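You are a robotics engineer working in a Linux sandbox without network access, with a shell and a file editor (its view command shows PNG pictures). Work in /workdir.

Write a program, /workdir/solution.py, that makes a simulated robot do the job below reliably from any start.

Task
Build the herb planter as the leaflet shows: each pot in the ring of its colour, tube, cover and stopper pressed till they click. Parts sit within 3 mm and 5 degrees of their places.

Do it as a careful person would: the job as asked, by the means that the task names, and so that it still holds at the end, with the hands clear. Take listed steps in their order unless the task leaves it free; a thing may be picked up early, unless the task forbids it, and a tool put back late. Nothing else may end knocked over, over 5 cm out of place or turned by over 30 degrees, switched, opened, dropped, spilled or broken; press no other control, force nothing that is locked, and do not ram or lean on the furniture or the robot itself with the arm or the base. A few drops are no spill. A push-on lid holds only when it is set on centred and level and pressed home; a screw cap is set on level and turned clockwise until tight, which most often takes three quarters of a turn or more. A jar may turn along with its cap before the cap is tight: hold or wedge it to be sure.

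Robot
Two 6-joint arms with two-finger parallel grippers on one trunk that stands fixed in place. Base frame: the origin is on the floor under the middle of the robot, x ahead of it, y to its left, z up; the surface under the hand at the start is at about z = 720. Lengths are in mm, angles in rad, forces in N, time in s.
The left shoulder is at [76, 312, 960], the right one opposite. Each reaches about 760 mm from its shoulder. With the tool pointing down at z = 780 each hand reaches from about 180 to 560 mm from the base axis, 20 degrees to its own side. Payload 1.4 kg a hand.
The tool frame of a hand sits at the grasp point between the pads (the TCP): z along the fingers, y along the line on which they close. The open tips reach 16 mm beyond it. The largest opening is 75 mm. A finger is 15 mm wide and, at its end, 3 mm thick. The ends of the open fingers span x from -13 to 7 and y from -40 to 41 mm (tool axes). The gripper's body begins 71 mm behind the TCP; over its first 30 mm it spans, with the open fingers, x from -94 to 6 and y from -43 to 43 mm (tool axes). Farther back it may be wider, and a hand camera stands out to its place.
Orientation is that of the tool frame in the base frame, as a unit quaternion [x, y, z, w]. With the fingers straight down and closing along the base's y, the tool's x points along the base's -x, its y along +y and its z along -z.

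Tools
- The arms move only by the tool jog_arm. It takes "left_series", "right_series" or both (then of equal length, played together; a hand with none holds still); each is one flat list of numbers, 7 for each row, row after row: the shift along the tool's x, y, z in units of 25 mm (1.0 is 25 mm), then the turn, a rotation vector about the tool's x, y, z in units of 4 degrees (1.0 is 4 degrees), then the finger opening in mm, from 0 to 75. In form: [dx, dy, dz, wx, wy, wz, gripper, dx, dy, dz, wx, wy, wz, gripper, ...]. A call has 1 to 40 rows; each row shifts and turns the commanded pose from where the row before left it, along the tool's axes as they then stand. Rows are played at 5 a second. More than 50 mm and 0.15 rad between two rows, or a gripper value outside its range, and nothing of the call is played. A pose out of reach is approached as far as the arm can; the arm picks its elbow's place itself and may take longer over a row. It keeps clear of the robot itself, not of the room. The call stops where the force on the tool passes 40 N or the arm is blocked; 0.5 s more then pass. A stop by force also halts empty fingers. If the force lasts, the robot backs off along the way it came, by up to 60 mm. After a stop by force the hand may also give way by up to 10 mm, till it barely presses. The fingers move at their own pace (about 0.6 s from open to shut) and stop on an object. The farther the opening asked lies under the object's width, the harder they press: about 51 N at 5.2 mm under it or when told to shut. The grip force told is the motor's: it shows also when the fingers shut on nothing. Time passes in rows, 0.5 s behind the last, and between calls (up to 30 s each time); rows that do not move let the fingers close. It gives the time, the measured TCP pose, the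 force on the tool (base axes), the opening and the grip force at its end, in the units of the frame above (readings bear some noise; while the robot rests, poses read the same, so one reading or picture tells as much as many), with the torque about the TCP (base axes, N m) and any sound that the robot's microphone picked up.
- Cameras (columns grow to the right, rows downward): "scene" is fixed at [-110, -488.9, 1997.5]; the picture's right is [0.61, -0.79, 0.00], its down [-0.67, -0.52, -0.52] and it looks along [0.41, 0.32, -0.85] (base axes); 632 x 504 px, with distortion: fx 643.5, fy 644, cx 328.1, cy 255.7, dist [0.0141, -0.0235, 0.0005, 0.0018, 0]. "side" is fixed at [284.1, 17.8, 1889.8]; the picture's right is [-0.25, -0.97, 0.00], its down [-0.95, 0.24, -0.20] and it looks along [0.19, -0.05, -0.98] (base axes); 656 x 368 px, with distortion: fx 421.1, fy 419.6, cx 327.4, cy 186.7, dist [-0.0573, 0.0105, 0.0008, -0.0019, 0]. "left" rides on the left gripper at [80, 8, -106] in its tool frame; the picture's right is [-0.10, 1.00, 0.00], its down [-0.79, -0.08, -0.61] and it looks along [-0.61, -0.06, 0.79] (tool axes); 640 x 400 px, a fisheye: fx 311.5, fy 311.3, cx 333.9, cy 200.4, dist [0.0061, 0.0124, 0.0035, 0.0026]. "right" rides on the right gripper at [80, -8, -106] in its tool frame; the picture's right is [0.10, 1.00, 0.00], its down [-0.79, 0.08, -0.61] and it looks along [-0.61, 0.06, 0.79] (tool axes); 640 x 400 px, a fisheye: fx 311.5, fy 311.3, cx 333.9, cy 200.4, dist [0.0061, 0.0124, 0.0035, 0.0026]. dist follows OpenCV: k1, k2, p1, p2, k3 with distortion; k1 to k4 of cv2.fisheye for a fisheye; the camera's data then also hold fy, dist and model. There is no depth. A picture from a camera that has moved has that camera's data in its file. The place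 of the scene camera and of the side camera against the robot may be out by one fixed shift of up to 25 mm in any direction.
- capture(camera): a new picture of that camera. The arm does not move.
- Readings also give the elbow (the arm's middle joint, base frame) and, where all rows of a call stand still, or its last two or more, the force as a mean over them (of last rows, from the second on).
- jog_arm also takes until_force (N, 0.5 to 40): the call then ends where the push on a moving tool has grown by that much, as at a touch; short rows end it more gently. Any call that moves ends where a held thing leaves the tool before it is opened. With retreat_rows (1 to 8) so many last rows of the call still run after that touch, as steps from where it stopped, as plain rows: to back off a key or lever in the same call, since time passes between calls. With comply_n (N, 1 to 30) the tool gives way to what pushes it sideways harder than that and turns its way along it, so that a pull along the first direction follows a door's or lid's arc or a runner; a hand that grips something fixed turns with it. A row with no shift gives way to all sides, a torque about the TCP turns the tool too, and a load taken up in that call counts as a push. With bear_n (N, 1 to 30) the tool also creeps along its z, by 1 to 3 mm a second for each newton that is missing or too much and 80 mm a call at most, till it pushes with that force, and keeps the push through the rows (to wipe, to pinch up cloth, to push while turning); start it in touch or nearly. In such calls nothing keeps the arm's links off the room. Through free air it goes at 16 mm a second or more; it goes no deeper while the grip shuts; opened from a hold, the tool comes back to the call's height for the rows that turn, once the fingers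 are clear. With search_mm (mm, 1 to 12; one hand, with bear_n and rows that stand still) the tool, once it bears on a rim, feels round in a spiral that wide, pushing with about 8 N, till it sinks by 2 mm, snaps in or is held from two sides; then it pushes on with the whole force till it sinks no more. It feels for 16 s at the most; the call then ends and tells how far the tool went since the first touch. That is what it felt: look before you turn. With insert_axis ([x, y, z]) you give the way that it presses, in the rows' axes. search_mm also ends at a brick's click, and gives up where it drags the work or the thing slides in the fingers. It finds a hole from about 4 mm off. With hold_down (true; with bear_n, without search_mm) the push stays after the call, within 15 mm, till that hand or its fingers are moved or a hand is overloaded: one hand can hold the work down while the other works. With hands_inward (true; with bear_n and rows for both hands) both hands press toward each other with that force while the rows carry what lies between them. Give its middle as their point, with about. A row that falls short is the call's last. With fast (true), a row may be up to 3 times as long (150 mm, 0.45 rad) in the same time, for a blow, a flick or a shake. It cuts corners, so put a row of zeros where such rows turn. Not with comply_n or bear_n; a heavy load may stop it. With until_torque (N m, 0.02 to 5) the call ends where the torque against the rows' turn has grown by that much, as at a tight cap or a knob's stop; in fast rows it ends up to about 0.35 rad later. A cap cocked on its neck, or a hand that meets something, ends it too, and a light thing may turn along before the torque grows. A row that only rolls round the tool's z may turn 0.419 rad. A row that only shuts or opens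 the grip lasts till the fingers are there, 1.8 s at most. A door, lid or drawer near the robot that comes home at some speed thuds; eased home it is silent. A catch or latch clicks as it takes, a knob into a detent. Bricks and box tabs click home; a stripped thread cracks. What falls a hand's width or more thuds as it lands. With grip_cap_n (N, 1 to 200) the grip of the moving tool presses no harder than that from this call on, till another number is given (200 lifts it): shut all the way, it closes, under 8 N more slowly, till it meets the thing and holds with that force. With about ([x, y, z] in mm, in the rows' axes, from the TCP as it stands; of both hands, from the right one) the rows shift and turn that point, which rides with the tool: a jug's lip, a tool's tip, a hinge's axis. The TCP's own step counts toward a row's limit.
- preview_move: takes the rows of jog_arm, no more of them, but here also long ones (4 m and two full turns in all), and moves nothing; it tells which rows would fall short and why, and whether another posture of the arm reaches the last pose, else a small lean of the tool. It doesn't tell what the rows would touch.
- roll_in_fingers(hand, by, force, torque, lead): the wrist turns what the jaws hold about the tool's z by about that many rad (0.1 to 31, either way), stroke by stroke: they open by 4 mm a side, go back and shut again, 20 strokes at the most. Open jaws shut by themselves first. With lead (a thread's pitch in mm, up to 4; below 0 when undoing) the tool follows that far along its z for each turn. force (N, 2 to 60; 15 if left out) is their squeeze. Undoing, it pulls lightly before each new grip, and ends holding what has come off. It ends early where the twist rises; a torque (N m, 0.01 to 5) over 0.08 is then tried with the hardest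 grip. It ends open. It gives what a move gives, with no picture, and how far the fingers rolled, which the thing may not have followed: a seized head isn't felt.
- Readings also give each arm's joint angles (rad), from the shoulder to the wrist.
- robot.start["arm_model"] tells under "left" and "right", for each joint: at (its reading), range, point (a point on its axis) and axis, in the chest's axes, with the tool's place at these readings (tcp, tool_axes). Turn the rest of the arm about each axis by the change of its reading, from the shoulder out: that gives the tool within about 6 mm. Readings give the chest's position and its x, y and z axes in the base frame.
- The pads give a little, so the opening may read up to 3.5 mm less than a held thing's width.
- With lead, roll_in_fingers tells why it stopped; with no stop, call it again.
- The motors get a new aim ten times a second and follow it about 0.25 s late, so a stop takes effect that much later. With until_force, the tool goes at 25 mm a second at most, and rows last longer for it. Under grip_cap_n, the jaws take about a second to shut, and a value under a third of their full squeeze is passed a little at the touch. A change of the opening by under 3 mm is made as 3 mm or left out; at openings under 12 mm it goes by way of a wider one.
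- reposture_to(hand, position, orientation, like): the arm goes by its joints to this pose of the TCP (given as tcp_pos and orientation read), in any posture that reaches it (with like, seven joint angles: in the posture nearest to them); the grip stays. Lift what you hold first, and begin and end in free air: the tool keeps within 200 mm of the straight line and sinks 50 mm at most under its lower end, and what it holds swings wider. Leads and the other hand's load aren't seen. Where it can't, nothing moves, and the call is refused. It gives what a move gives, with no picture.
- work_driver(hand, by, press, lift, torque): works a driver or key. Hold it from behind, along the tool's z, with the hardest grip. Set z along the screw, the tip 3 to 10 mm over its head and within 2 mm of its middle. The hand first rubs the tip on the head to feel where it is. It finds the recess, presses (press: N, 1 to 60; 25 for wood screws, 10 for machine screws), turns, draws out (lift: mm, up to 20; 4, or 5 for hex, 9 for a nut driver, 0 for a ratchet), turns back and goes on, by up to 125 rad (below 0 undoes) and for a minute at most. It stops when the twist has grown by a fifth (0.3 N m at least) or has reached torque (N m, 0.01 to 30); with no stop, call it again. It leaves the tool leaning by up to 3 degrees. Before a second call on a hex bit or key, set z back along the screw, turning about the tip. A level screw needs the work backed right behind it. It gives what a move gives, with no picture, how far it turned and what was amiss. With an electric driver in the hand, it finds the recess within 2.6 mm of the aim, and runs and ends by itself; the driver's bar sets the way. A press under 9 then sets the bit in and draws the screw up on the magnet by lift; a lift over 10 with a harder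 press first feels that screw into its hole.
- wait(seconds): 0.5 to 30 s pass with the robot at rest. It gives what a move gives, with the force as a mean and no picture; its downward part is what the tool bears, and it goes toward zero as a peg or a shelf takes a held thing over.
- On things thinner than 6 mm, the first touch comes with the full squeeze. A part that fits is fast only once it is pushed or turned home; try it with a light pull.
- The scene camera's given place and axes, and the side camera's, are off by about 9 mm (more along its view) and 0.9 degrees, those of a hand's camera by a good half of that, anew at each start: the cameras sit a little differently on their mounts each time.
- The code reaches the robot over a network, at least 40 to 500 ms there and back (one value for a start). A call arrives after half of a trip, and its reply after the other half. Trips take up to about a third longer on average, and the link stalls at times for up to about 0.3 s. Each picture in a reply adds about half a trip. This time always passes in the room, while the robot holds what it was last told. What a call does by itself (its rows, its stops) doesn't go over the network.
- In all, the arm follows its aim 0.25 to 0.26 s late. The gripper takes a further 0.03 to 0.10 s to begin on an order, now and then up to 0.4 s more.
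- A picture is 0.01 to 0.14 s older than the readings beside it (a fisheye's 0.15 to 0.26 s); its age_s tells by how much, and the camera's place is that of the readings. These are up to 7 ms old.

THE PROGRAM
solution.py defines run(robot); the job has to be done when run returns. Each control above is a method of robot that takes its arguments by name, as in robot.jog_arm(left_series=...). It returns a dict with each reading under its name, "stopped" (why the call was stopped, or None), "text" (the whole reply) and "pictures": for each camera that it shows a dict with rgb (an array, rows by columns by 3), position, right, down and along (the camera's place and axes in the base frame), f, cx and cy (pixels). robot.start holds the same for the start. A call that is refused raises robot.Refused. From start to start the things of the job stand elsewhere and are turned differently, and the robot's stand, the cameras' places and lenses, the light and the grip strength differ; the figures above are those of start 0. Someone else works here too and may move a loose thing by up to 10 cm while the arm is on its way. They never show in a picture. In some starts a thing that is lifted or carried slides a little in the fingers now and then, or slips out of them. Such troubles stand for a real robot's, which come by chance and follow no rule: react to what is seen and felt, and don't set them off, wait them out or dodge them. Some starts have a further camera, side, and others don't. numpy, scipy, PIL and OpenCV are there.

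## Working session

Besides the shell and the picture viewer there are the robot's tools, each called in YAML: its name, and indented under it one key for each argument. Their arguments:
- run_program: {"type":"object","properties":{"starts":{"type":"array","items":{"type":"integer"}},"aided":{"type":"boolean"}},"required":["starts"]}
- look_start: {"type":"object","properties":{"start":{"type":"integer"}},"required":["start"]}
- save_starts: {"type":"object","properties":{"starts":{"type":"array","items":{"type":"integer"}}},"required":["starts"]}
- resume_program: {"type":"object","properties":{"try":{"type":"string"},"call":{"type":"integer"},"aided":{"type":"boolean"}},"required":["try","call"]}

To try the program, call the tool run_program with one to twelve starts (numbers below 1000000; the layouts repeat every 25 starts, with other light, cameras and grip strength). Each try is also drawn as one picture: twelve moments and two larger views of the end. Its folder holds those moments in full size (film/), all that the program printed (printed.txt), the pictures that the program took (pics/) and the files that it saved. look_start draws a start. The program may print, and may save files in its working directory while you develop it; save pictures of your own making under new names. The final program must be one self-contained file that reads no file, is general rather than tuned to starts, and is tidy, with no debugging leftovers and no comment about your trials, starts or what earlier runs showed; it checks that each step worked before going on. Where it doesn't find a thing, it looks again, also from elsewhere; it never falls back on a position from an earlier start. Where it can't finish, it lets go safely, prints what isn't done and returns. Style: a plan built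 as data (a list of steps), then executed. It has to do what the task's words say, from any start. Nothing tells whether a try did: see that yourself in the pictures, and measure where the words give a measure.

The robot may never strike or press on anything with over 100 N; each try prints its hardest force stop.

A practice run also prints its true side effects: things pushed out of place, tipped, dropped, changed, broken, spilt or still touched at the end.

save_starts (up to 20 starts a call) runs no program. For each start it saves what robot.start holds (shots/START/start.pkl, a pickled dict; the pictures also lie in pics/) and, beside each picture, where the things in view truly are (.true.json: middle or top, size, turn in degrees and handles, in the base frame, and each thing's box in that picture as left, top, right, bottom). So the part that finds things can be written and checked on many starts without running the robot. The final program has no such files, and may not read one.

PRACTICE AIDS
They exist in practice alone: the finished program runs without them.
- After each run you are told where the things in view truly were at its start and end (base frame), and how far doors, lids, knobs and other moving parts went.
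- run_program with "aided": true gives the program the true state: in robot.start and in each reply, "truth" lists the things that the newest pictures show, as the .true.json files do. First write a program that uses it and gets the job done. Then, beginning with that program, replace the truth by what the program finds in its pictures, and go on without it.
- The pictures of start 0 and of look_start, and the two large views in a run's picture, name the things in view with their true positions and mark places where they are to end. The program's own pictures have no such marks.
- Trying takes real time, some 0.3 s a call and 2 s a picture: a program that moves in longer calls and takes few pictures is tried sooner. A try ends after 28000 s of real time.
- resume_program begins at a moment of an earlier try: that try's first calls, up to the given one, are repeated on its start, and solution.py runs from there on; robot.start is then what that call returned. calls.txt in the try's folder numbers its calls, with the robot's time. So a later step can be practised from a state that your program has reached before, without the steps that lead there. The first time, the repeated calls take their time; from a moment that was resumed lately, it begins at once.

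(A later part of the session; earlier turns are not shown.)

```bash
cd /workdir && sed -n 1030,1470p solution.py
```

```text
ALL_JOINTS, SIDEWAYS_JOINTS = np.ones(6, bool), np.array([1, 0, 0, 0, 1, 1], bool)


class Trouble(Exception):
    """A step did not go as planned; it may be tried again."""


def succeeds(action, *arguments):
    with suppress(Trouble):
        action(*arguments)
        return True
    return False


class Driver:
    """Commands the arms joint by joint, through the robot's rows of tool steps, and keeps the scene's readings."""

    def __init__(self, robot, scene):
        self.robot, self.scene = robot, scene
        self.reply, self.resting = None, True
        self.pressed = None  # the body whose latch would be heard: it clicks as it takes and pops as it comes loose
        self.balks = {"the other arm": 0, "the robot's body": 0}  # how often the robot has found an arm too near these
        self.leads = {arm: np.array([FRICTION_LAG, -FRICTION_LAG]) for arm in scene.arms}
        self.read(robot.start)
        for arm in scene.arms:
            arm.command, arm.grip = arm.joints, float(np.clip(arm.opening, 0, 75))

    def read(self, reply):
        self.reply = reply
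        for what in self.balks:
            self.balks[what] += "meet " + what in reply.get("text", "")
        if self.pressed:
            count = str(reply.get("heard")).count
            self.pressed.clicks_due = max(0, self.pressed.clicks_due + count("pop") - count("snap") - count("click"))
        self.restore()
        for arm in self.scene.arms:
            if arm.name + " hand" in (reply.get("stopped") or ""):
                arm.command = arm.joints

    def restore(self):
        for arm in self.scene.arms:
            self.scene.follow(arm, joints_from_reading(arm.side, self.reply[arm.name + "_joint angles"]))
            arm.opening = float(self.reply[arm.name + "_gripper_width"])

    def rest(self):
        """Wait till the arms have come to a stand."""
        for _ in range(0 if self.resting else 3):
            before = np.array([arm.joints for arm in self.scene.arms])
            self.read(self.robot.wait(seconds=0.6))
            if np.abs(before - [arm.joints for arm in self.scene.arms]).max() < 0.3 * DEG:
                break
        self.resting = True

    def look(self, arm):
        self.restore()
        self.rest()
        return Picture(self.robot.capture(camera=arm.name)["pictures"][arm.name], arm)

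    def send(self, arm, aims, speed=36.0, **options):
        """Command a sequence of joint angles, each in as few rows as the speed (mm a row) allows."""
        path, self.resting = [arm.command], False
        for aim in aims:
            aim, start = np.clip(aim, JOINT_LOW + 0.02, JOINT_HIGH - 0.02), path[-1]
            for count in itertools.count(1):
                points = [start + (aim - start) * i / count for i in range(count + 1)]
                poses = [forward(arm.side, q) for q in points]
                steps = np.array([untwist(inv(a) @ b) for a, b in zip(poses, poses[1:])])
                if max(norm(steps[:, :3]).max() / speed, norm(steps[:, 3:]).max() / min(0.14, speed / 200)) <= 1:
                    break
            path += points[1:]
        for first in range(0, len(path) - 1, 40):
            poses = [forward(arm.side, q) for q in path[first:first + 41]]
            rows = [np.r_[untwist(inv(a) @ b) / np.repeat([25, 4 * DEG], 3), arm.grip] for a, b in zip(poses, poses[1:])]
            self.read(self.robot.jog_arm(**{arm.name + "_series": np.ravel(rows).tolist()}, **options))
            arm.command = path[min(first + 40, len(path) - 1)]
            if self.reply["stopped"] or "out of reach" in self.reply["text"]:
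                self.resume(arm)
                return False
        return True

    def must_send(self, arm, aims, speed=36.0):
        if not self.send(arm, aims, speed):
            raise Trouble(f"the {arm.name} arm was stopped on its way")

    def resume(self, arm):
        """After a call that ended early, command the arm to stay where it is."""
        reply, name = self.reply, arm.name
        try:
            self.read(self.robot.reposture_to(hand=name, position=list(reply[name + "_tcp_pos"]),
                                              orientation=list(reply[name + "_orientation"]),
                                              like=[float(a) for a in reading_from_joints(arm.side, arm.joints)]))
        except self.robot.Refused:
            pass
        arm.command = joints_from_reading(arm.side, reply[name + "_joint angles"])

    def lead(self, arm, motion):
        """The angles by which commands must lie ahead of joints that move in the given directions."""
        forth, back = self.leads[arm]
        return (forth + back) / 2 + (forth - back) / 2 * np.clip(motion / (0.15 * DEG), -1, 1)

    def travel(self, arm, aims, speed=36.0, pause=0):
        """Pass through joint readings, leading each joint by the angle that its friction holds it back."""
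        commands = [aim + self.lead(arm, aim - last) for last, aim in zip([arm.joints, *aims], aims)]
        self.must_send(arm, commands + commands[-1:] * pause, speed)

    def straight(self, arm, start, end, speed=12.0):
        """Move the tool along a line."""
        step = untwist(inv(start) @ end)
        count = int(max(norm(step[:3]) / speed, norm(step[3:]) * 200 / speed)) + 1
        aims = arm.reading_for(np.array([start @ twist(step * (i + 1) / count) for i in range(count)]))
        aims = aims[joint_margin(aims) > 0]
        if len(aims):
            self.travel(arm, list(aims), speed + 15, pause=1)

    def settle(self, arm, target, way, points, tolerance, tries=4, joints=ALL_JOINTS):
        """Bring points of the tool to their places by short run-ups from one side, learning each joint's lead."""
        goal = arm.reading_for(target)
        run_up = goal - arm.reading_for(pose(-8 * way) @ target)
        if np.isnan(run_up).any():
            raise Trouble(f"the {arm.name} arm cannot reach")
        sign = np.where(run_up >= -0.05 * DEG, 1, -1)
        run_up = sign * np.clip(np.abs(run_up), 0.7 * DEG, 3 * DEG)
        moving, side = ALL_JOINTS, ((sign < 0) * 1, np.arange(6))
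        for _ in range(tries):
            back, lead = goal - run_up + self.lead(arm, -sign), self.lead(arm, sign)
            aims = [back, back, goal - run_up / 2 + lead, goal + lead, goal + lead]
            self.must_send(arm, [np.where(moving, aim, arm.command) for aim in aims])
            self.rest()
            error = goal - arm.joints
            lead = lead + 0.55 * np.clip(error, -DEG, DEG) * moving
            self.leads[arm][side] = np.clip(lead, sign * FRICTION_LAG - 1.2 * DEG, sign * FRICTION_LAG + 1.2 * DEG)
            miss = apply(target, points) - apply(forward(arm.side, goal - error * joints + arm.correction), points)
            if norm(miss - 0.5 * np.multiply.outer(miss @ way, way)).max() < tolerance and np.abs(error * joints).max() < 0.8 * DEG:
                break
            moving = joints & (np.abs(error) > np.array([0.06, 0.13, 0.15, 0.15, 0.12, 0.2]) * DEG)

    def plunge(self, arm, target, above, below):
        """Come straight down through a pose in one smooth move.  The sideways joints stay as they were lined up."""
        aims = arm.reading_for(np.array([shift(z=z) @ target for z in np.linspace(above, -below, int(above + below) // 6)]))
        if np.isnan(aims).any():
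            raise Trouble(f"the {arm.name} arm cannot reach")
        motion = aims[-1] - aims[0]
        commands = [aims[0] + self.lead(arm, -motion)] * 2 + [aim + self.lead(arm, motion) for aim in [*aims, aims[-1]]]
        self.must_send(arm, [np.where(SIDEWAYS_JOINTS, arm.command, command) for command in commands])
        self.rest()

    def push(self, arm, target, force=(0, 0, 0), point=(0, 0, 0)):
        """Command a pose plus the joint deflections that give a force (base axes) at a point of the tool."""
        wrench = np.r_[force, np.cross(apply(arm.tool, point), force)]
        aim = arm.reading_for(target) + joint_twists(arm.side, arm.joints).T @ wrench / STIFFNESS
        if np.isnan(aim).any():
            raise Trouble(f"the {arm.name} arm cannot reach")
        self.travel(arm, [aim], speed=8, pause=1)
        self.rest()

    def relax(self, arm):
        """Let the arm stay where it is without pushing or pulling."""
        self.send(arm, [arm.joints + self.lead(arm, 0)], speed=12)

    def set_grip(self, arm, opening, force=200.0):
        arm.grip = float(np.clip(opening, 0, 75))
        self.send(arm, [arm.command] * (7 if force < 200 else 4), grip_cap_n=force)


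# ------------------------------------------------------------------------------------- choosing grasps and paths

PAD = np.array([-1.5, 0.0, 10.5])
SPINS = np.array([turn(Z, a) for a in np.arange(0, 360, 15) * DEG])
FINGER_POINTS = {side: shape.surface(7) for side, shape in FINGERS.items()}
HAND_POINTS = np.vstack([PALM.surface(19), CAMERA_MOUNT.surface(19)])
PLATFORM = Shape([box((-200, 164), (-430, 430), (790, 860))]
                 + [apply(shift(60, 300 * side), frustum(850, 64, 1007, 64, 12)) for side in SIDE.values()])
# Spheres (x, y, z, radius) in the tool's frame that the robot keeps off its platform.
BUMPERS = np.array([(84, 0, -120, 15), (-42, 0, -178, 32), (-42, 0, -215, 32), (-11, 0, -5, 33), (-83, 53, -60, 12),
                    (-83, -53, -60, 12), (-19, 28, -48, 39), (-19, -28, -48, 39)], float)
SPINE = box((-44,), (0,), (-235, -200, -165, -130))
RAISE = np.array([0, -1, 0, 1, 0, 0])
HOME = ((260, 420, 960), 20, 0)
MEETINGS = np.array([pose(point) @ attitude for attitude in
                     [tool_pose((0, 0, 0), heading * DEG, lean * DEG) @ spin
                      for heading in range(-120, 121, 30) for lean in (15, 35, 55, 75) for spin in SPINS[::2]]
                     for point in box((350, 420, 490), (-110, -20, 70, 160), (850, 910, 970))])

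# tool: its pose in the part's frame; width: of the part there; opening: with which the fingers come;
# cost: how much less it is liked than the best.
Grasp = namedtuple("Grasp", "tool width opening cost")
# A grasp as an arm can use it, with the tool's pose in the base frame.
Choice = namedtuple("Choice", "rating arm grasp tool")


def grasp_at(point, heading, lean, width, cost=0.0):
    return Grasp(tool_pose(point, heading * DEG, lean * DEG) @ pose(-PAD), width, min(75.0, width + 18), cost)


def end_grasps(height, width, leans=(-10, 0, 8, 16, 24, 32, 40, 48, 56)):
    """From above a round part, as it goes into its seat."""
    return [grasp_at((0, 0, height), 0, lean, width, abs(lean - 3) / 50) for lean in leans]


def side_grasps(*places):
    """Across a round part at each (height, width), as it is taken while it lies."""
    return [grasp_at((0, 0, height), 0, 90 * end + lean, width, abs(lean - 10) / 100 + 0.1 * i)
            for i, (height, width) in enumerate(places) for end in (1, -1) for lean in (-12, 0, 12, 24, 36, 48)]


def lengthwise_grasps(length):
    """From end to end of a short round part."""
    return [Grasp(shift(z=length / 2) @ turn(X, np.pi / 2) @ pose(-PAD), length, length + 18, 0.6)]


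def wall_grasps(places, width):
    """Astride a wall at each (point, direction of the wall in degrees, cost)."""
    return [grasp_at(point, heading + flip, lean, width, cost + abs(lean) / 120)
            for point, heading, cost in places for flip in (0, 180) for lean in (-12, 0, 12, 24, 36)]


def station(arm, point, heading, lean):
    """A tool pose given for the left arm (angles in degrees), mirrored for the right one."""
    return tool_pose(np.multiply(point, (1, arm.side, 1)), arm.side * heading * DEG, lean * DEG)


def backed_off(mm):
    return lambda tools: tools @ shift(z=-mm)


def raised(mm):
    return lambda tools: shift(z=mm) @ tools


def narrowed(grasps, slack, cost=0.0):
    return [grasp._replace(opening=grasp.width + slack, cost=grasp.cost + cost) for grasp in grasps]


def skewed(grasps):
    """Grasps that come at a lying part askew; it turns as the fingers close."""
    return [Grasp(pose(pad) @ turn(X, angle * DEG) @ pose(-pad) @ grasp.tool, grasp.width, min(75.0, grasp.width + extra), cost)
            for grasp in grasps for pad in [apply(grasp.tool, PAD)] for side in (1, -1)
            for angle, extra, cost in ((20 * side, 19, grasp.cost), (38 * side, 30, grasp.cost + 1))]


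def shallower(grasps, mm):
    return [grasp._replace(tool=grasp.tool @ shift(z=-mm)) for grasp in grasps]


class Planner:
    """Rates tool poses by the room round the gripper and in the joints, and finds clear paths."""

    def __init__(self, scene, balks):
        self.scene, self.balks = scene, balks
        self.fumbles = Counter()  # for each body, how often a hand has failed to take it over
        self.front = np.inf  # the table is known to reach this near

    def carried(self, arm):
        return [body for body in self.scene.known() if body.parent is arm]

    def obstacles(self, arm=None, without=()):
        things = [(body.shape.padded if body.rolls else body.shape, self.scene.where(body)) for body in self.scene.known()
                  if body not in without and (arm is None or body.holder is not arm)]
        for other in self.scene.arms:
            if arm is not None and other is not arm and other not in without:
                links = link_frames(other.side, other.joints + other.correction)
                things += self.gripper(other.tool, other.opening) + [(FOREARM, links[2]), (WRIST, links[3])]
        return things

    @staticmethod
    def gripper(tool, opening):
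        return [(PALM, tool), (CAMERA_MOUNT, tool)] + [(shape, tool @ shift(y=side * opening / 2))
                                                       for side, shape in FINGERS.items()]

    @staticmethod
    def gaps(poses, points, obstacles, floor=True, far=40.0):
        """For each pose, how far the points that ride on it are from the obstacles and the table."""
        world = carry(poses, points)
        gap = np.minimum(far, world[..., 2] - TABLE) if floor else np.full(world.shape[:2], far)
        for shape, T in obstacles:
            local = apply(inv(T), world)
            near = np.all((local > shape.corners.min(0) - far) & (local < shape.corners.max(0) + far), -1)
            if near.any():
                gap[near] = np.minimum(gap[near], shape.distance(local[near]))
        return gap.min(1)

    def room(self, tools, opening, obstacles, far=20.0, floor=True):
        """Room round the gripper; the coarsely known body of the hand needs more than the fingers."""
        fingers = np.vstack([points + Y * side * opening / 2 for side, points in FINGER_POINTS.items()])
        room = np.minimum(self.gaps(tools, fingers, obstacles, floor, far),
                          self.gaps(tools, HAND_POINTS, obstacles, floor, far + 6) - 6)
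        if floor:
            off_platform = (PLATFORM.distance(carry(tools, BUMPERS[:, :3])) - BUMPERS[:, 3]).min(1)
            room = np.minimum(room, off_platform - 10 * (1 + self.balks["the robot's body"]))
        return room

    def rate(self, arm, tools, opening, obstacles, ways, needed=1.0):
        """From 0 to 2 for tool poses that can be taken and left by the ways (poses to apply); -inf for the others."""
        stages = [tools] + [way(tools) for way in ways]
        margin = np.min([joint_margin(arm.reading_for(stage)) for stage in stages], 0)
        good = np.flatnonzero(margin > 0.07)
        rating = np.full(len(tools), -np.inf)
        if len(good):
            room = np.min([self.room(stage[good], opening, obstacles, 8.0) for stage in
                           [tools] + [(tools + stage) / 2 for stage in stages[1:]] + stages[1:]], 0)
            ease = ramp(margin[good], 0, 0.45) - stretch(arm.reading_for(tools[good]))
            rating[good] = np.where(room > needed, ramp(room, 0, 8) + ease, -np.inf)
        return rating

    def path(self, arm, goal):
        """Joint readings that lead to a goal, round or over the things in the way; None if there is no clear path.

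        What the hand carries is kept away from the table's edge where that can be done.
        """
        obstacles = self.obstacles(arm)
        load = [apply(inv(arm.tool) @ self.scene.where(body), body.shape.points)
                for body in self.scene.known() if body.holder is arm]

        def gaps(qs):
            """The tool's poses, with the gaps to the things and, apart from these, to the table and the platform."""
            tools, opening = np.array([forward(arm.side, q + arm.correction) for q in qs]), max(arm.opening, arm.grip)
            hand = [self.room(tools, opening, obstacles, 28.0, False), self.room(tools, opening, [], 28.0)]
            loads = [[self.gaps(tools, points, obstacles, False, 28.0), self.gaps(tools, points, [(PLATFORM, np.eye(4))], far=28.0)]
                     for points in load]
            return tools, np.min([hand, *loads], 0)

        def nearest(tools):
            return min([self.front + 60] + [carry(tools, points.mean(0)[None])[..., 0].min() for points in load]) if load else 0

        ends, end_gaps = gaps([arm.joints, goal])

        def shortfall(stations):
            if len(stations) < 2:
                return 0
            legs = [np.linspace(a, b, int(np.abs(b - a).max() / 0.05) + 2) for a, b in zip(stations, stations[1:])]
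            tools, gap = gaps(np.vstack(legs))
            wanted = np.minimum(25, (end_gaps[:, None] + 0.2 * norm(tools[:, None, :3, 3] - ends[:, :3, 3]) - 2).min(2))
            return max(0, (wanted.min(0) - gap).max(), 0.5 * (wanted - gap).max(),
                       min(12, 0.4 * (nearest(ends) - nearest(tools) - 5)))

        def detours(q, tool):
            ways = [[np.clip(q + RAISE * angle, JOINT_LOW + 0.1, JOINT_HIGH - 0.1)] for angle in (0.12, 0.25, 0.42)]
            ways += [[arm.reading_for(away(mm)(tool)) for mm in steps]
                     for away in (backed_off, raised) for steps in ((70,), (50, 100, 150))]
            return [([q], 0)] + [([q, *way], shortfall([q, *way])) for way in ways if joint_margin(np.array(way)).min() > 0.05]

        if shortfall([arm.joints, goal]) == 0:
            return [goal]
        best, home = (14, None), arm.reading_for(station(arm, *HOME))
        pairs = sorted(itertools.product(detours(arm.joints, ends[0]), detours(goal, ends[1])),
                       key=lambda pair: norm(pair[0][0][-1] - arm.joints) + norm(pair[1][0][-1] - goal))
        for via, ((up, first), (down, last)) in itertools.product(([], [home]), pairs):
            if max(first, last) < best[0] - 1:
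                worst = max(first, last, shortfall([up[-1], *via, down[-1]]))
                if worst < best[0] - 1:
                    best = (worst, up[1:] + via + down[::-1])
        return best[1]

    @staticmethod
    def spacing(tools, other):
        """How far the wrist is from that of the other hand, at each of some tool poses."""
        return norm(carry(tools, SPINE)[:, :, None] - apply(other, SPINE)).min((1, 2))

    def path_to_view(self, arm, point, distance, used, target, others, slant):
        """A path to where the hand camera has a point in the clear part of its picture; None if there is none.

        The view should differ from the used ones and the tool lean by about the slant (degrees).  It keeps away from
        the other hand at each of its poses, others.
        """
        mount, spacing = arm.camera.local[:3, 3], 148 + 15 * self.balks["the other arm"]
        options = box(np.arange(-180, 180, 15), (-15, 0, 12, 25, 40, 55), distance + np.array([0, 45, 90]), (0, -0.5, 0.5))
        tools = np.array([tool_pose(point, heading * DEG, lean * DEG) @ pose(-unit([-0.37, aside, 0.93]) * d - mount)
                          for heading, lean, d, aside in options])
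        readings = arm.reading_for(tools)
        good = np.flatnonzero((joint_margin(readings) > 0.15) & (stretch(readings) < 0.55) & (tools[:, 2, 3] > TABLE + 95)
                              & np.all([self.spacing(tools, other) > spacing for other in others], 0))
        if not len(good):
            return None
        hands = [piece for other in others for piece in self.gripper(other, 75)]
        _, lean, d, aside = options[good].T
        cost = (d - distance) / 90 + np.abs(lean - slant) / 40 + 1.5 * np.abs(aside)
        cost += 0.3 * np.abs(readings[good] - arm.joints).max(1) + stretch(readings[good])
        for earlier in used:
            cost += 2 * ramp(-norm(tools[good, :3, 0] - earlier[:3, 0]), -1.1, 0)
        eyes = tools[good, :3, :3] @ mount + tools[good, :3, 3]
        for shape, T in self.obstacles(arm, [target]) + hands:
            if shape.distance(apply(inv(T), point + 8 * Z)) > 0:
                cost += 1.5 * (shape.first_hit(apply(inv(T), point + 8 * Z), apply(inv(T), eyes)) < 1)
        order = good[np.argsort(cost)]
        clear = (i for some in np.array_split(order, 1 + len(order) // 40)
                 for i in some[self.room(tools[some], 75, self.obstacles(arm) + hands, 30.0) > 25])
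        return next(filter(None, (self.path(arm, readings[i]) for i in itertools.islice(clear, 5))), None)

    def meeting(self, body, giver, held, taker, grasps):
        """Where and how a round part can go from hand to hand: (rating, the giver's tool, the taker's Choice) or None.

        held is the giver's grasp; grasps are those that the taker can go on with.
        """
        pairs, spacing, needed = [], 120 + 25 * self.balks["the other arm"], 2.5 + 2 * min(2, self.fumbles[body])
        for grasp in grasps:
            tools = SPINS @ grasp.tool
            giving = self.gripper(held.tool, held.width + 6) + [(jaws_shape(held.width), held.tool)]
            taking = self.gripper(np.eye(4), grasp.width) + [(jaws_shape(grasp.width), np.eye(4))]
            coming = np.min([self.room(tools @ shift(z=-mm), grasp.opening, giving, floor=False) for mm in (0, 25, 55)], 0)
            leaving = np.min([self.room(np.linalg.inv(tools) @ held.tool @ shift(z=-mm), held.width + 12, taking, floor=False)
                              for mm in (0, 20, 50)], 0)
            eyes = tools[:, :3, :3] @ taker.camera.local[:3, 3] + tools[:, :3, 3]
            hidden = sum(np.isfinite(shape.first_hit(apply(inv(T), body.shape.centre), apply(inv(T), eyes)))
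                         for shape, T in self.gripper(held.tool, held.width + 4))
            room = np.minimum(coming, leaving)
            pairs += [(min(r, 10) / 6 - grasp.cost - 0.7 * h, grasp, tool) for r, h, tool in zip(room, hidden, tools) if r > needed]
        obstacles = self.obstacles(None, [body])
        offered = MEETINGS[joint_margin(giver.reading_for(MEETINGS)) > 0.2]
        offered = offered[joint_margin(giver.reading_for(offered @ shift(z=-50))) > 0.1]
        options = []
        for worth, grasp, tool in sorted(pairs, key=lambda pair: -pair[0])[:24]:
            taking = offered @ inv(held.tool) @ tool
            readings = np.array([giver.reading_for(offered), taker.reading_for(taking), taker.reading_for(taking @ shift(z=-60))])
            margin = joint_margin(readings).min(0)
            wrists = [T[:, :3, 3] - 166 * T[:, :3, 2] - 44 * T[:, :3, 0] for T in (offered, taking)]
            apart = taker.side * (wrists[1][:, 1] - wrists[0][:, 1])
            looking_down = -(taking[:, :3, :3] @ taker.camera.local[:3, 2])[:, 2]
            rating = (worth + ramp(margin, 0.1, 0.5) + 1.5 * ramp(apart, 120, 260) + ramp(looking_down, 0, 0.8)
                      - 3 * stretch(readings).max(0) - (offered[:, 2, 3] - TABLE) / 200)
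            rating[(margin < 0.12) | (apart < spacing)] = -np.inf
            options += [(rating[i], offered[i], Choice(0, taker, grasp, taking[i]))
                        for i in np.argsort(-rating)[:12] if rating[i] > -np.inf]
        for rating, offer, choice in sorted(options, key=lambda option: -option[0])[:150]:
            tools = np.array([offer, offer @ shift(z=-50), choice.tool, choice.tool @ shift(z=-60)])
            load = self.gaps((offer @ inv(held.tool))[None], body.shape.points, obstacles)
            if min(self.room(tools, 75, obstacles, 35.0).min(), load[0]) > 25:
                return rating, offer, choice
        return None


# ------------------------------------------------------------------------------------ looking, taking, letting go

# Places (x, y, z), headings and leans (degrees) from which the left camera sees its half of the table.
SURVEY = (((300, 300, 930), 0, -10), ((420, 220, 900), -80, 0), ((420, 380, 900), 80, 0), ((450, 300, 890), 0, 10),
          ((330, 130, 920), -35, 0))
WIDER_SURVEY = (((520, 150, 930), -110, 10), ((560, 330, 940), 20, 35), ((380, 480, 930), 120, 0), ((400, 40, 960), 30, 5),
                ((260, 200, 930), -100, 0), ((520, 60, 960), -30, 40))
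PICK_WAYS = (backed_off(55), raised(60))


class Hands:
```

```bash
cd /workdir && sed -n 1470,1900p solution.py
```

```text
class Hands:
    """What the two arms can do with any thing."""

    def __init__(self, robot, bodies):
        self.arms = [Arm("right"), Arm("left")]
        self.scene = Scene(self.arms, bodies)
        self.driver = Driver(robot, self.scene)
        self.planner = Planner(self.scene, self.driver.balks)
        self.grasps, self.squeezes, self.failures = {}, {}, []
        self.picture = self.taker = None

    def other(self, arm):
        return self.arms[arm is self.arms[0]]

    def path(self, arm, tool):
        goal = arm.reading_for(tool)
        return self.planner.path(arm, goal) if joint_margin(goal) > 0.02 else None

    def move(self, arm, tool):
        path = self.path(arm, tool)
        if path is None:
            raise Trouble(f"the {arm.name} arm has no clear path")
        self.driver.travel(arm, path)

    def park(self, arm):
        home = station(arm, *HOME)
        if norm(arm.tool[:3, 3] - home[:3, 3]) > 40:
            self.move(arm, home)

    def untangle(self):
        """Take both hands home.  One that is held back, as by the other arm, edges outward by some way that is left."""
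        balks = dict(self.driver.balks)
        for arm in self.arms * 3:
            if not succeeds(self.park, arm):
                any(succeeds(self.move, arm, pose(50 * way) @ arm.tool) for way in unit(box((0, 1, -1), (arm.side,), (0, 1))))
        self.driver.balks.update(balks)

    # ---- looking

    def observe(self, arm, *wanted):
        """Take a picture and follow all that it shows; tells how well the first wanted thing is seen, from 0 to 1."""
        self.picture = picture = self.driver.look(arm)
        marks = {}
        for body in sorted((body for body in self.scene.known() if not body.fixed), key=lambda body: body not in wanted):
            marks[body] = self.scene.track(picture, body)
            if marks[body] is not None:
                body.misses = 0 if marks[body] else body.misses + 1
        for body in list(marks):
            if body.locked and marks[body]:
                body.parent.misses, marks[body.parent] = 0, marks.get(body.parent) or marks[body]
        return marks.get(wanted[0]) or 0

    def sweep(self, arm, stations):
        self.park(self.other(arm))
        arm.grip = arm.grip if arm in self.grasps else 75.0
        pictures = []
        for place in stations:
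            path = self.path(arm, station(arm, *place))
            if path:
                self.driver.travel(arm, path)
                pictures.append(self.driver.look(arm))
        return pictures

    def search(self, pictures, body, area=AREA, rests=None, seat=None):
        """Look for a body in some pictures; first at its seat, if that is given as a parent and a pose in it."""
        score = seat and self.scene.confirm(pictures, body, *seat) or self.scene.search(pictures, body, area, rests)
        self.driver.restore()
        body.misses *= not score
        return score

    def view(self, arm, body, point, distance, used, others=None, slant=0):
        """Bring a camera to where it sees a point of a body well; False if there is no such place."""
        others = [self.other(arm).tool] if others is None else others
        path = self.planner.path_to_view(arm, point, distance, used, body, others, slant)
        if path:
            self.driver.travel(arm, path)
        return bool(path)

    def locate(self, body):
        """Make sure of a thing's pose from several sides; if it isn't there, look round for it in ever wider circles."""
        arms, pictures, marks, score = sorted(self.arms, key=lambda arm: arm in self.grasps), [], [], 0
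        if body.placed:
            centre, slant = apply(self.scene.where(body), body.shape.centre), 15 * (body.round and not body.rolls)
            arms.sort(key=lambda arm: -arm.side * centre[1] + 2000 * (arm in self.grasps) - 900 * (arm is self.taker))
            self.taker = None
            for arm in arms:
                used = []
                if len(marks) < 3:
                    self.park(self.other(arm))
                while len(marks) < 3 and self.view(arm, body, centre, 170 + body.shape.radius / 2, used, slant=slant):
                    used.append(arm.tool)
                    mark = self.observe(arm, body)
                    marks.append(mark * (mark > FOUND or not (body.round and body.parent)))
                    pictures.append(self.picture)
                    if sum(mark > (SURE if body.round and not body.parent else 0) for mark in marks) == 2:
                        return
            if body.parent and any(marks):
                body.misses = 0
                return
            score = self.search(pictures, body, centre[:2, None] + [-150, 150])
        for stations, arm in itertools.product((SURVEY, WIDER_SURVEY), arms):
            if score < (CONVINCING if body.round else 0.2):
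                pictures += self.sweep(arm, stations)
                score = self.search(pictures, body)
        if not score and not (any(marks) and not body.misses):
            raise Trouble(f"the {body.name} is not to be seen")

    # ---- taking

    def choices(self, arm, body, where, grasps, ways, without=(), needed=1.0):
        """The grasps, in all their spins, that an arm can use on a body at a pose; the best first."""
        if body.round and abs(where[2, 2]) < 0.7:
            where = where @ turn(Z, np.arctan2(where[2, 1], where[2, 0]))
        spins = SPINS if body.round else np.eye(4)[None]
        obstacles = self.planner.obstacles(arm, [body, self.other(arm), *without])
        found = []
        for grasp in grasps:
            tools = where @ spins @ grasp.tool
            tools = tools[np.abs(tools[:, 2, 1]) < 0.72]
            if len(tools):
                ratings = self.planner.rate(arm, tools, grasp.opening, obstacles, ways, needed)
                found += [Choice(rating - grasp.cost - 2 * abs(tool[2, 1]), arm, grasp, tool)
                          for rating, tool in zip(ratings, tools) if rating > -np.inf]
        return sorted(found, key=lambda choice: -choice.rating)

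    def pick_choices(self, arm, body, grasps, without=()):
        """How a body can be picked up: with the fingers wide open or, where there is no room for that, less so."""
        where = self.scene.where(body)
        cramped = narrowed(shallower(grasps, 2.5), 8, 1.5) if abs(where[2, 2]) < 0.7 else []
        choices = self.choices(arm, body, where, grasps + narrowed(grasps, 10, 0.9) + cramped, PICK_WAYS, without)
        return [choice._replace(rating=choice.rating - self.setback(body, choice)) for choice in choices]

    def setback(self, body, choice):
        """How much less a choice is liked because the arm has failed more than once there, all the more if from that side."""
        centre = apply(self.scene.where(body), body.shape.centre)
        weights = [1 + (angle_between(choice.tool[:3, 0], failed.tool[:3, 0]) < 25 * DEG) for failed, place in self.failures
                   if failed.arm is choice.arm and norm(place - centre) < 20]
        return 0.8 * sum(weights[1:])

    def place_choices(self, arm, body, where, rise, grasps=None):
        """How a body can be brought down to a pose: by some grasps, or as it is held now."""
        if grasps is None:
            held = self.grasps[arm]._replace(tool=inv(body.local))
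            return self.choices(arm, body, where, narrowed([held], 6), (backed_off(20), raised(rise - 5)), needed=-0.5)
        return self.choices(arm, body, where, narrowed(grasps, 7), (backed_off(35), raised(rise + 5)), needed=2.0)

    def approach(self, body, choice):
        """Bring the open fingers round a body by sight."""
        arm, grasp, scene, driver = choice.arm, choice.grasp, self.scene, self.driver
        planned = choice.tool @ inv(grasp.tool)

        def target():
            now = scene.where(body)
            if norm(now[:3, 3] - planned[:3, 3]) > 25 or angle_between(now[:3, 2], planned[:3, 2]) > 20 * DEG:
                raise Trouble(f"the {body.name} has moved")
            return (spun_like(now, planned) if body.round else now) @ grasp.tool

        arm.grip, self.taker = grasp.opening, arm
        self.move(arm, target() @ shift(z=-55))
        if not self.observe(arm, body):
            raise Trouble(f"the {body.name} is not before the fingers")
        driver.straight(arm, arm.tool, target() @ shift(z=-28))
        if not self.observe(arm, body) and body.misses:
            raise Trouble(f"the {body.name} is not before the fingers")
        room = self.planner.room(target()[None], grasp.opening, self.planner.obstacles(arm, [body]), floor=False)[0]
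        # Lining up takes some room sideways; where there is little, it is done before the fingers reach the body.
        aloof = 22 * (body.parent in self.arms or min(room, (grasp.opening - grasp.width) / 2) < 6.5)
        lag = np.zeros(3)
        for _ in range(3):
            driver.straight(arm, arm.tool, target() @ shift(z=-8 - aloof))
            driver.settle(arm, target() @ shift(z=-aloof), target()[:3, 2], PAD, 1.6)
            if aloof:
                driver.straight(arm, arm.tool, target() @ pose(lag), speed=8)
                driver.rest()
                short = apply(inv(arm.tool) @ target(), PAD) - PAD
                if short[2] > 10:
                    driver.straight(arm, arm.tool, arm.tool @ shift(z=-35))
                    raise Trouble(f"the fingers do not get round the {body.name}")
                lag += 0.6 * np.clip(short, -4, 4)
            if not self.observe(arm, body) and body.misses:
                raise Trouble(f"the {body.name} is not between the fingers")
            miss = apply(inv(arm.tool) @ target(), PAD) - PAD
            if np.all(np.abs(miss) < (2, 2.5, 2)):
                break
        self.taker = None

    def take(self, body, choice, squeeze):
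        """Go to a body and close the fingers on it."""
        arm, grasp, scene, driver = choice.arm, choice.grasp, self.scene, self.driver
        self.failures.append((choice, apply(scene.where(body), body.shape.centre)))  # till the grip holds
        self.approach(body, choice)
        driver.set_grip(arm, 0, squeeze)
        # From the other hand, a grip any wider than the body would be one on that hand's fingertips.
        widest = grasp.width if body.parent in self.arms else (grasp.width + grasp.opening) / 2
        if not max(1.5, grasp.width - 5) < arm.opening < widest:
            driver.set_grip(arm, grasp.opening)
            raise Trouble(f"the grip on the {body.name} failed")
        self.failures.pop()
        scene.attach(body, arm, (1, 3, 1), (4, 2, 4))
        scene.expect(body, inv(grasp.tool), PAD, (30, 0.3, 30), (1.5, 60, 1.5))
        self.grasps[arm], self.squeezes[body] = grasp, squeeze

    def lift(self, arm, mm):
        self.driver.straight(arm, arm.tool, shift(z=mm) @ arm.tool)

    def holds(self, arm):
        return arm in self.grasps and arm.opening > max(1.5, self.grasps[arm].width - 7)

    def check_hold(self, arm, body, *others):
        """Look at a body in the fingers, where it may have slid."""
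        self.scene.loosen(body, body.freedom(1))
        seen = self.observe(arm, body, *others)
        if not self.holds(arm):
            raise Trouble(f"the {body.name} has left the fingers")
        return seen

    def hand_over(self, body, grasps):
        """Pass a held body to the other hand, which takes it by one of the grasps; False if they cannot meet."""
        giver = body.parent
        taker = self.other(giver)
        held = self.grasps[giver]._replace(tool=inv(body.local))
        found = self.planner.meeting(body, giver, held, taker, grasps)
        if found is None:
            return False
        _, offer, choice = found
        self.park(taker)
        self.move(giver, offer)
        self.check_hold(giver, body)
        try:
            self.take(body, choice._replace(tool=giver.tool @ inv(offer) @ choice.tool), self.squeezes[body])
        except Trouble:
            self.planner.fumbles[body] += 1
            self.scene.loosen(body, body.freedom(5))
            raise
        self.release(giver, body, (12,))
        self.park(giver)
        self.check_hold(taker, body)
        return True

    # ---- letting go

    def release(self, arm, body, slacks=(20, 13, 7)):
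        """Open the fingers as far as there is room and draw them back."""
        width, obstacles = self.grasps.pop(arm).width, self.planner.obstacles(arm, [body])
        slack = next((slack for slack in slacks if self.planner.room(arm.tool[None], width + slack, obstacles)[0] > 2), slacks[-1])
        self.driver.relax(arm)
        self.driver.set_grip(arm, width + slack)
        self.scene.strain(arm)
        self.driver.straight(arm, arm.tool, arm.tool @ shift(z=-50))

    def set_down(self, arm, body, where):
        """Lower a held body till it rests at about the given pose."""
        planned = self.place_choices(arm, body, where, 45)
        if not planned:
            raise Trouble(f"the {body.name} cannot be set down there")
        where = planned[0].tool @ body.local

        def tool(height):
            return shift(z=height) @ where @ inv(body.local)

        self.move(arm, tool(45))
        self.check_hold(arm, body)
        self.driver.straight(arm, arm.tool, tool(12))
        self.driver.straight(arm, tool(12), tool(-5), speed=5)
        self.driver.rest()
        self.scene.lay(body, where, 5)
        self.release(arm, body)

    def free_spots(self, body, attitude, near, keep_clear=()):
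        """Poses in which a body with an attitude rests clear of all else on the table or a board, the nearest first."""
        scene = self.scene
        attitude = pose(-apply(attitude, body.shape.centre)) @ attitude
        points = apply(attitude, body.shape.points)
        obstacles = [(other.shape, scene.where(other)) for other in scene.known()
                     if other is not body and "board" not in other.name] + list(keep_clear)
        spots = box(np.arange(self.planner.front + 45, 590, 15), np.arange(-500, 340, 15), (0,))
        for spot in spots[np.argsort(norm(spots[:, :2] - near[:2]))]:
            support = scene.ground(spot + frustum(0, 32, 0, 0, 8))[0]
            if np.ptp(support) == 0 and scene.ground(points + spot)[0].max() <= support[0] < TABLE + 20:
                where = pose(spot + Z * (support[0] - points[:, 2].min())) @ attitude
                if self.planner.gaps(where[None], body.shape.points, obstacles, False)[0] > (25 if body.round else 8):
                    yield where

    def resting_places(self, arm, body, keep_clear):
        """Poses in which a hand can leave what it holds, each with the tool's: upright ones first, unless it topples easily."""
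        near, rests = np.array([400, 260 * arm.side]), body.shape.rests
        for rest, yaws in rests[::-1] if body.shape.topples else rests:
            spots = [itertools.islice(self.free_spots(body, turn(Z, yaw) @ rest, near, keep_clear), 0, 240, 12)
                     for yaw in sorted(yaws[::1 + len(yaws) // 12], key=np.sin) if rest[2, 2] > -0.9]
            for where in itertools.chain.from_iterable(itertools.zip_longest(*spots)):
                if where is not None:
                    yield from ((where, choice.tool) for choice in self.place_choices(arm, body, where, 45)[:1])

    def put_down(self, arm, keep_clear=(), wanted=None):
        """Set what a hand holds down on a free spot; if possible so that an arm can take it again by a grasp wanted for it."""
        body = self.planner.carried(arm)[0]

        def awkwardness(place):
            picks = [choice for taker, grasps in (wanted or {}).items()
                     for choice in self.choices(taker, body, place[0], grasps, PICK_WAYS)]
            return max(0, min((-choice.rating for choice in picks), default=9))

        self.park(self.other(arm))
        for where, tool in sorted(itertools.islice(self.resting_places(arm, body, keep_clear), 30), key=awkwardness):
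            if self.path(arm, shift(z=45) @ tool):
                self.set_down(arm, body, where)
                return
        raise Trouble(f"there is no place to put the {body.name} down")

    def free_hands(self, kept=None):
        """Put down whatever the hands hold, but for one body."""
        for body in self.scene.known():
            if body.parent in self.arms and body is not kept:
                self.put_down(body.parent)

    def note_loss(self, arm, body):
        """A body has fallen out of a hand; it will be looked for below it."""
        scene = self.scene
        del self.grasps[arm]
        where = scene.where(body)
        point = apply(where, body.shape.centre)
        rest = spun_like(body.shape.rests[0][0], where)
        scene.lay(body, pose((*point[:2], scene.ground(point[None])[0][0])) @ rest, 10)
        body.misses = 1
        self.driver.set_grip(arm, 30)

# ------------------------------------------------------------------------------------------------- the job

# host, seat: the part's place.  entry: how far above it the part begins to go in.  tips: its points that go in first.
# tight: it has little play there.  clicks: it has to be pressed home.  spare: how far above its seat it may be let go of.
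# squeeze: N.  grasps: to put it in with; other_grasps: only to pick it up with.
Part = namedtuple("Part", "host seat entry tips tight clicks spare squeeze grasps other_grasps")
ORIGIN = np.zeros((1, 3))
PARTS = {
    "deck": Part("planter", shift(z=PLANTER_HEIGHT + DECK_THICKNESS - DECK_LIP), DECK_LIP,
                 box((-118, 118), (-51, 51), (-DECK_THICKNESS,)), True, False, 2, 200,
                 wall_grasps([((x, 47, 14), 0, abs(x - 5) / 40) for x in (5, -20, 30)], 14)
                 + wall_grasps([((-14.5, -16, -6.5), 90, 2)], 24), []),
    "stopper": Part("deck", shift(*STOPPER_HOLE, -9.3), 9.3, ORIGIN, True, True, 0, 200,
                    end_grasps(19.5, 27) + end_grasps(19.5, 27, (-25, -42, -48)),
                    side_grasps((15, 27)) + lengthwise_grasps(23) + side_grasps((12, 27))[4:6] + end_grasps(12, 27, (-135, -150))),
    "tube": Part("deck", shift(*TUBE_HOLE, -60), 60, ORIGIN, True, True, 0, 200, end_grasps(70, 32),
                 side_grasps((35, 26), (22, 26), (46, 26), (10, 26))),
    "float": Part("tube", shift(z=4), 82, ORIGIN, True, False, 52, 200, end_grasps(92.5, 14), side_grasps((20, 17))),
    "cover": Part("tube", shift(z=75), 11, ORIGIN, True, True, 0, 200, end_grasps(33, 34), side_grasps((14, 34), (22, 34))),
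    **{colour + " pot": Part("deck", shift(*ring, -42), 42, ORIGIN, False, False, 20, 35, end_grasps(52.5, 54),
                             side_grasps((28, 43.5), (51, 54))) for colour, ring in RINGS.items()},
}
PLANTER_GRASPS = wall_grasps([((x, s * 55, 54), 0, abs(x) / 150) for x in (-70, 0, 70) for s in (1, -1)]
                             + [((s * 122, y, 54), 90, 0.6) for y in (-30, 0, 30) for s in (1, -1)], 6)
PERCHES = [shift(z=PLANTER_HEIGHT + 12) @ turn(X, roll * DEG) @ turn(Y, pitch * DEG)
           for roll in (-45, -30, -15, 0, 15, 30, 45) for pitch in (-10, 0, 10)]
# Where fingertips can bear on a part that stands in its seat: on the tube's collar, on the others' tops.
PRESSES = {"stopper": narrowed(end_grasps(31, 0)[:5], 0), "tube": end_grasps(82.5, 26)[:5],
           "cover": narrowed(end_grasps(57, 0)[:5], 0)}
HOVER, GUIDING_FORCE, GRIPPED_FORCE, PRESS_FORCES = 20, 12, 24, (12, 20, 28, 35, 48)
REACH = 515  # all of the planter has to be this near for the parts to be put in with ease
Misfit = namedtuple("Misfit", "aside up angle")


def things():
    return [
        Body("pot board", board_shape(), ((330, 640), (50, 450)), slack=0.8, fixed=True, floor=TABLE, top=TABLE + 10),
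        Body("parts board", board_shape(), ((330, 640), (-600, -150)), slack=0.8, fixed=True, floor=TABLE, top=TABLE + 10),
        Body("planter", planter_shape(), slack=1.4, floor=TABLE),
        Body("cups", cups_shape(), fixed=True),
        Body("deck", deck_shape()),
        *(Body(colour + " pot", pot_shape(colour), slack=0.4) for colour in RINGS),
        Body("float", float_shape(), slack=0.3),
        Body("cover", cover_shape()),
        Body("tube", tube_shape(), ((250, 705), (-650, -130))),
        Body("stopper", stopper_shape()),
    ]


def between(start, end, count):
    """Poses along a straight slide on the table."""
    angle = wrap(yaw_of(end) - yaw_of(start))
    return np.array([pose(start[:3, 3] + (end - start)[:3, 3] * t, rot(Z * angle * t) @ start[:3, :3])
                     for t in np.linspace(0, 1, count)])


class Job(Hands):
    def __init__(self, robot):
        super().__init__(robot, things())

    def survey(self):
        scene, pictures = self.scene, []
        for arm in self.arms:
            views = self.sweep(arm, SURVEY)
            if not sum(scene.calibrate(picture) for picture in views):
                raise Trouble(f"the {arm.name} camera does not see its fingers")
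            self.driver.restore()
            pictures += views
        self.sketch_boards(pictures)
        loose = [body for body in scene.bodies.values() if not body.fixed]
        for body in loose:
            self.search(pictures, body, body.area)
        self.sketch_boards(pictures)
        for body in loose:
            if not body.placed:
                self.locate(body)
        fronts = [apply(body.local, body.shape.corners)[:, 0].min() for body in scene.known() if "board" in body.name]
        self.planner.front = max(fronts, default=scene["planter"].local[0, 3] - 215) - 45

    def sketch_boards(self, pictures):
        for name, side in (("pot board", 1), ("parts board", -1)):
            self.scene.sketch([picture for picture in pictures if picture.arm.side == side], self.scene[name])
        self.scene.put(self.scene["cups"], self.scene["parts board"], np.eye(4), 0)
        self.driver.restore()

    def align_board(self):
        """While the float stands in its holder, it tells where the parts board is better than the board's own edges do."""
        board, marker = self.scene["parts board"], self.scene["float"]
        if board.placed and marker.placed and not marker.parent and marker.local[2, 2] > 0.98:
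            miss = marker.local[:3, 3] - apply(board.local, FLOAT_HOLDER)
            board.local = pose(miss * [1, 1, 0] * (norm(miss) < 35)) @ board.local

    def search(self, pictures, body, area=AREA, rests=None):
        """A part may have dropped into its seat.  A deck that is nowhere on the table may have tipped into the planter."""
        planter, seat = self.scene["planter"], None
        if planter.fixed and body.round and body.placed and self.misfit(body).aside < 80:
            seat = self.scene[PARTS[body.name].host], PARTS[body.name].seat
        score = super().search(pictures, body, area, rests, seat)
        if score or body.name != "deck" or not planter.placed or planter.fixed:
            return score
        yaws = yaw_of(planter.local) + np.arange(-16, 17, 4) * DEG
        return super().search(pictures, body, planter.local[:2, 3:] + [-70, 70], [(perch, yaws) for perch in PERCHES])

    def locate(self, body):
        super().locate(body)
```

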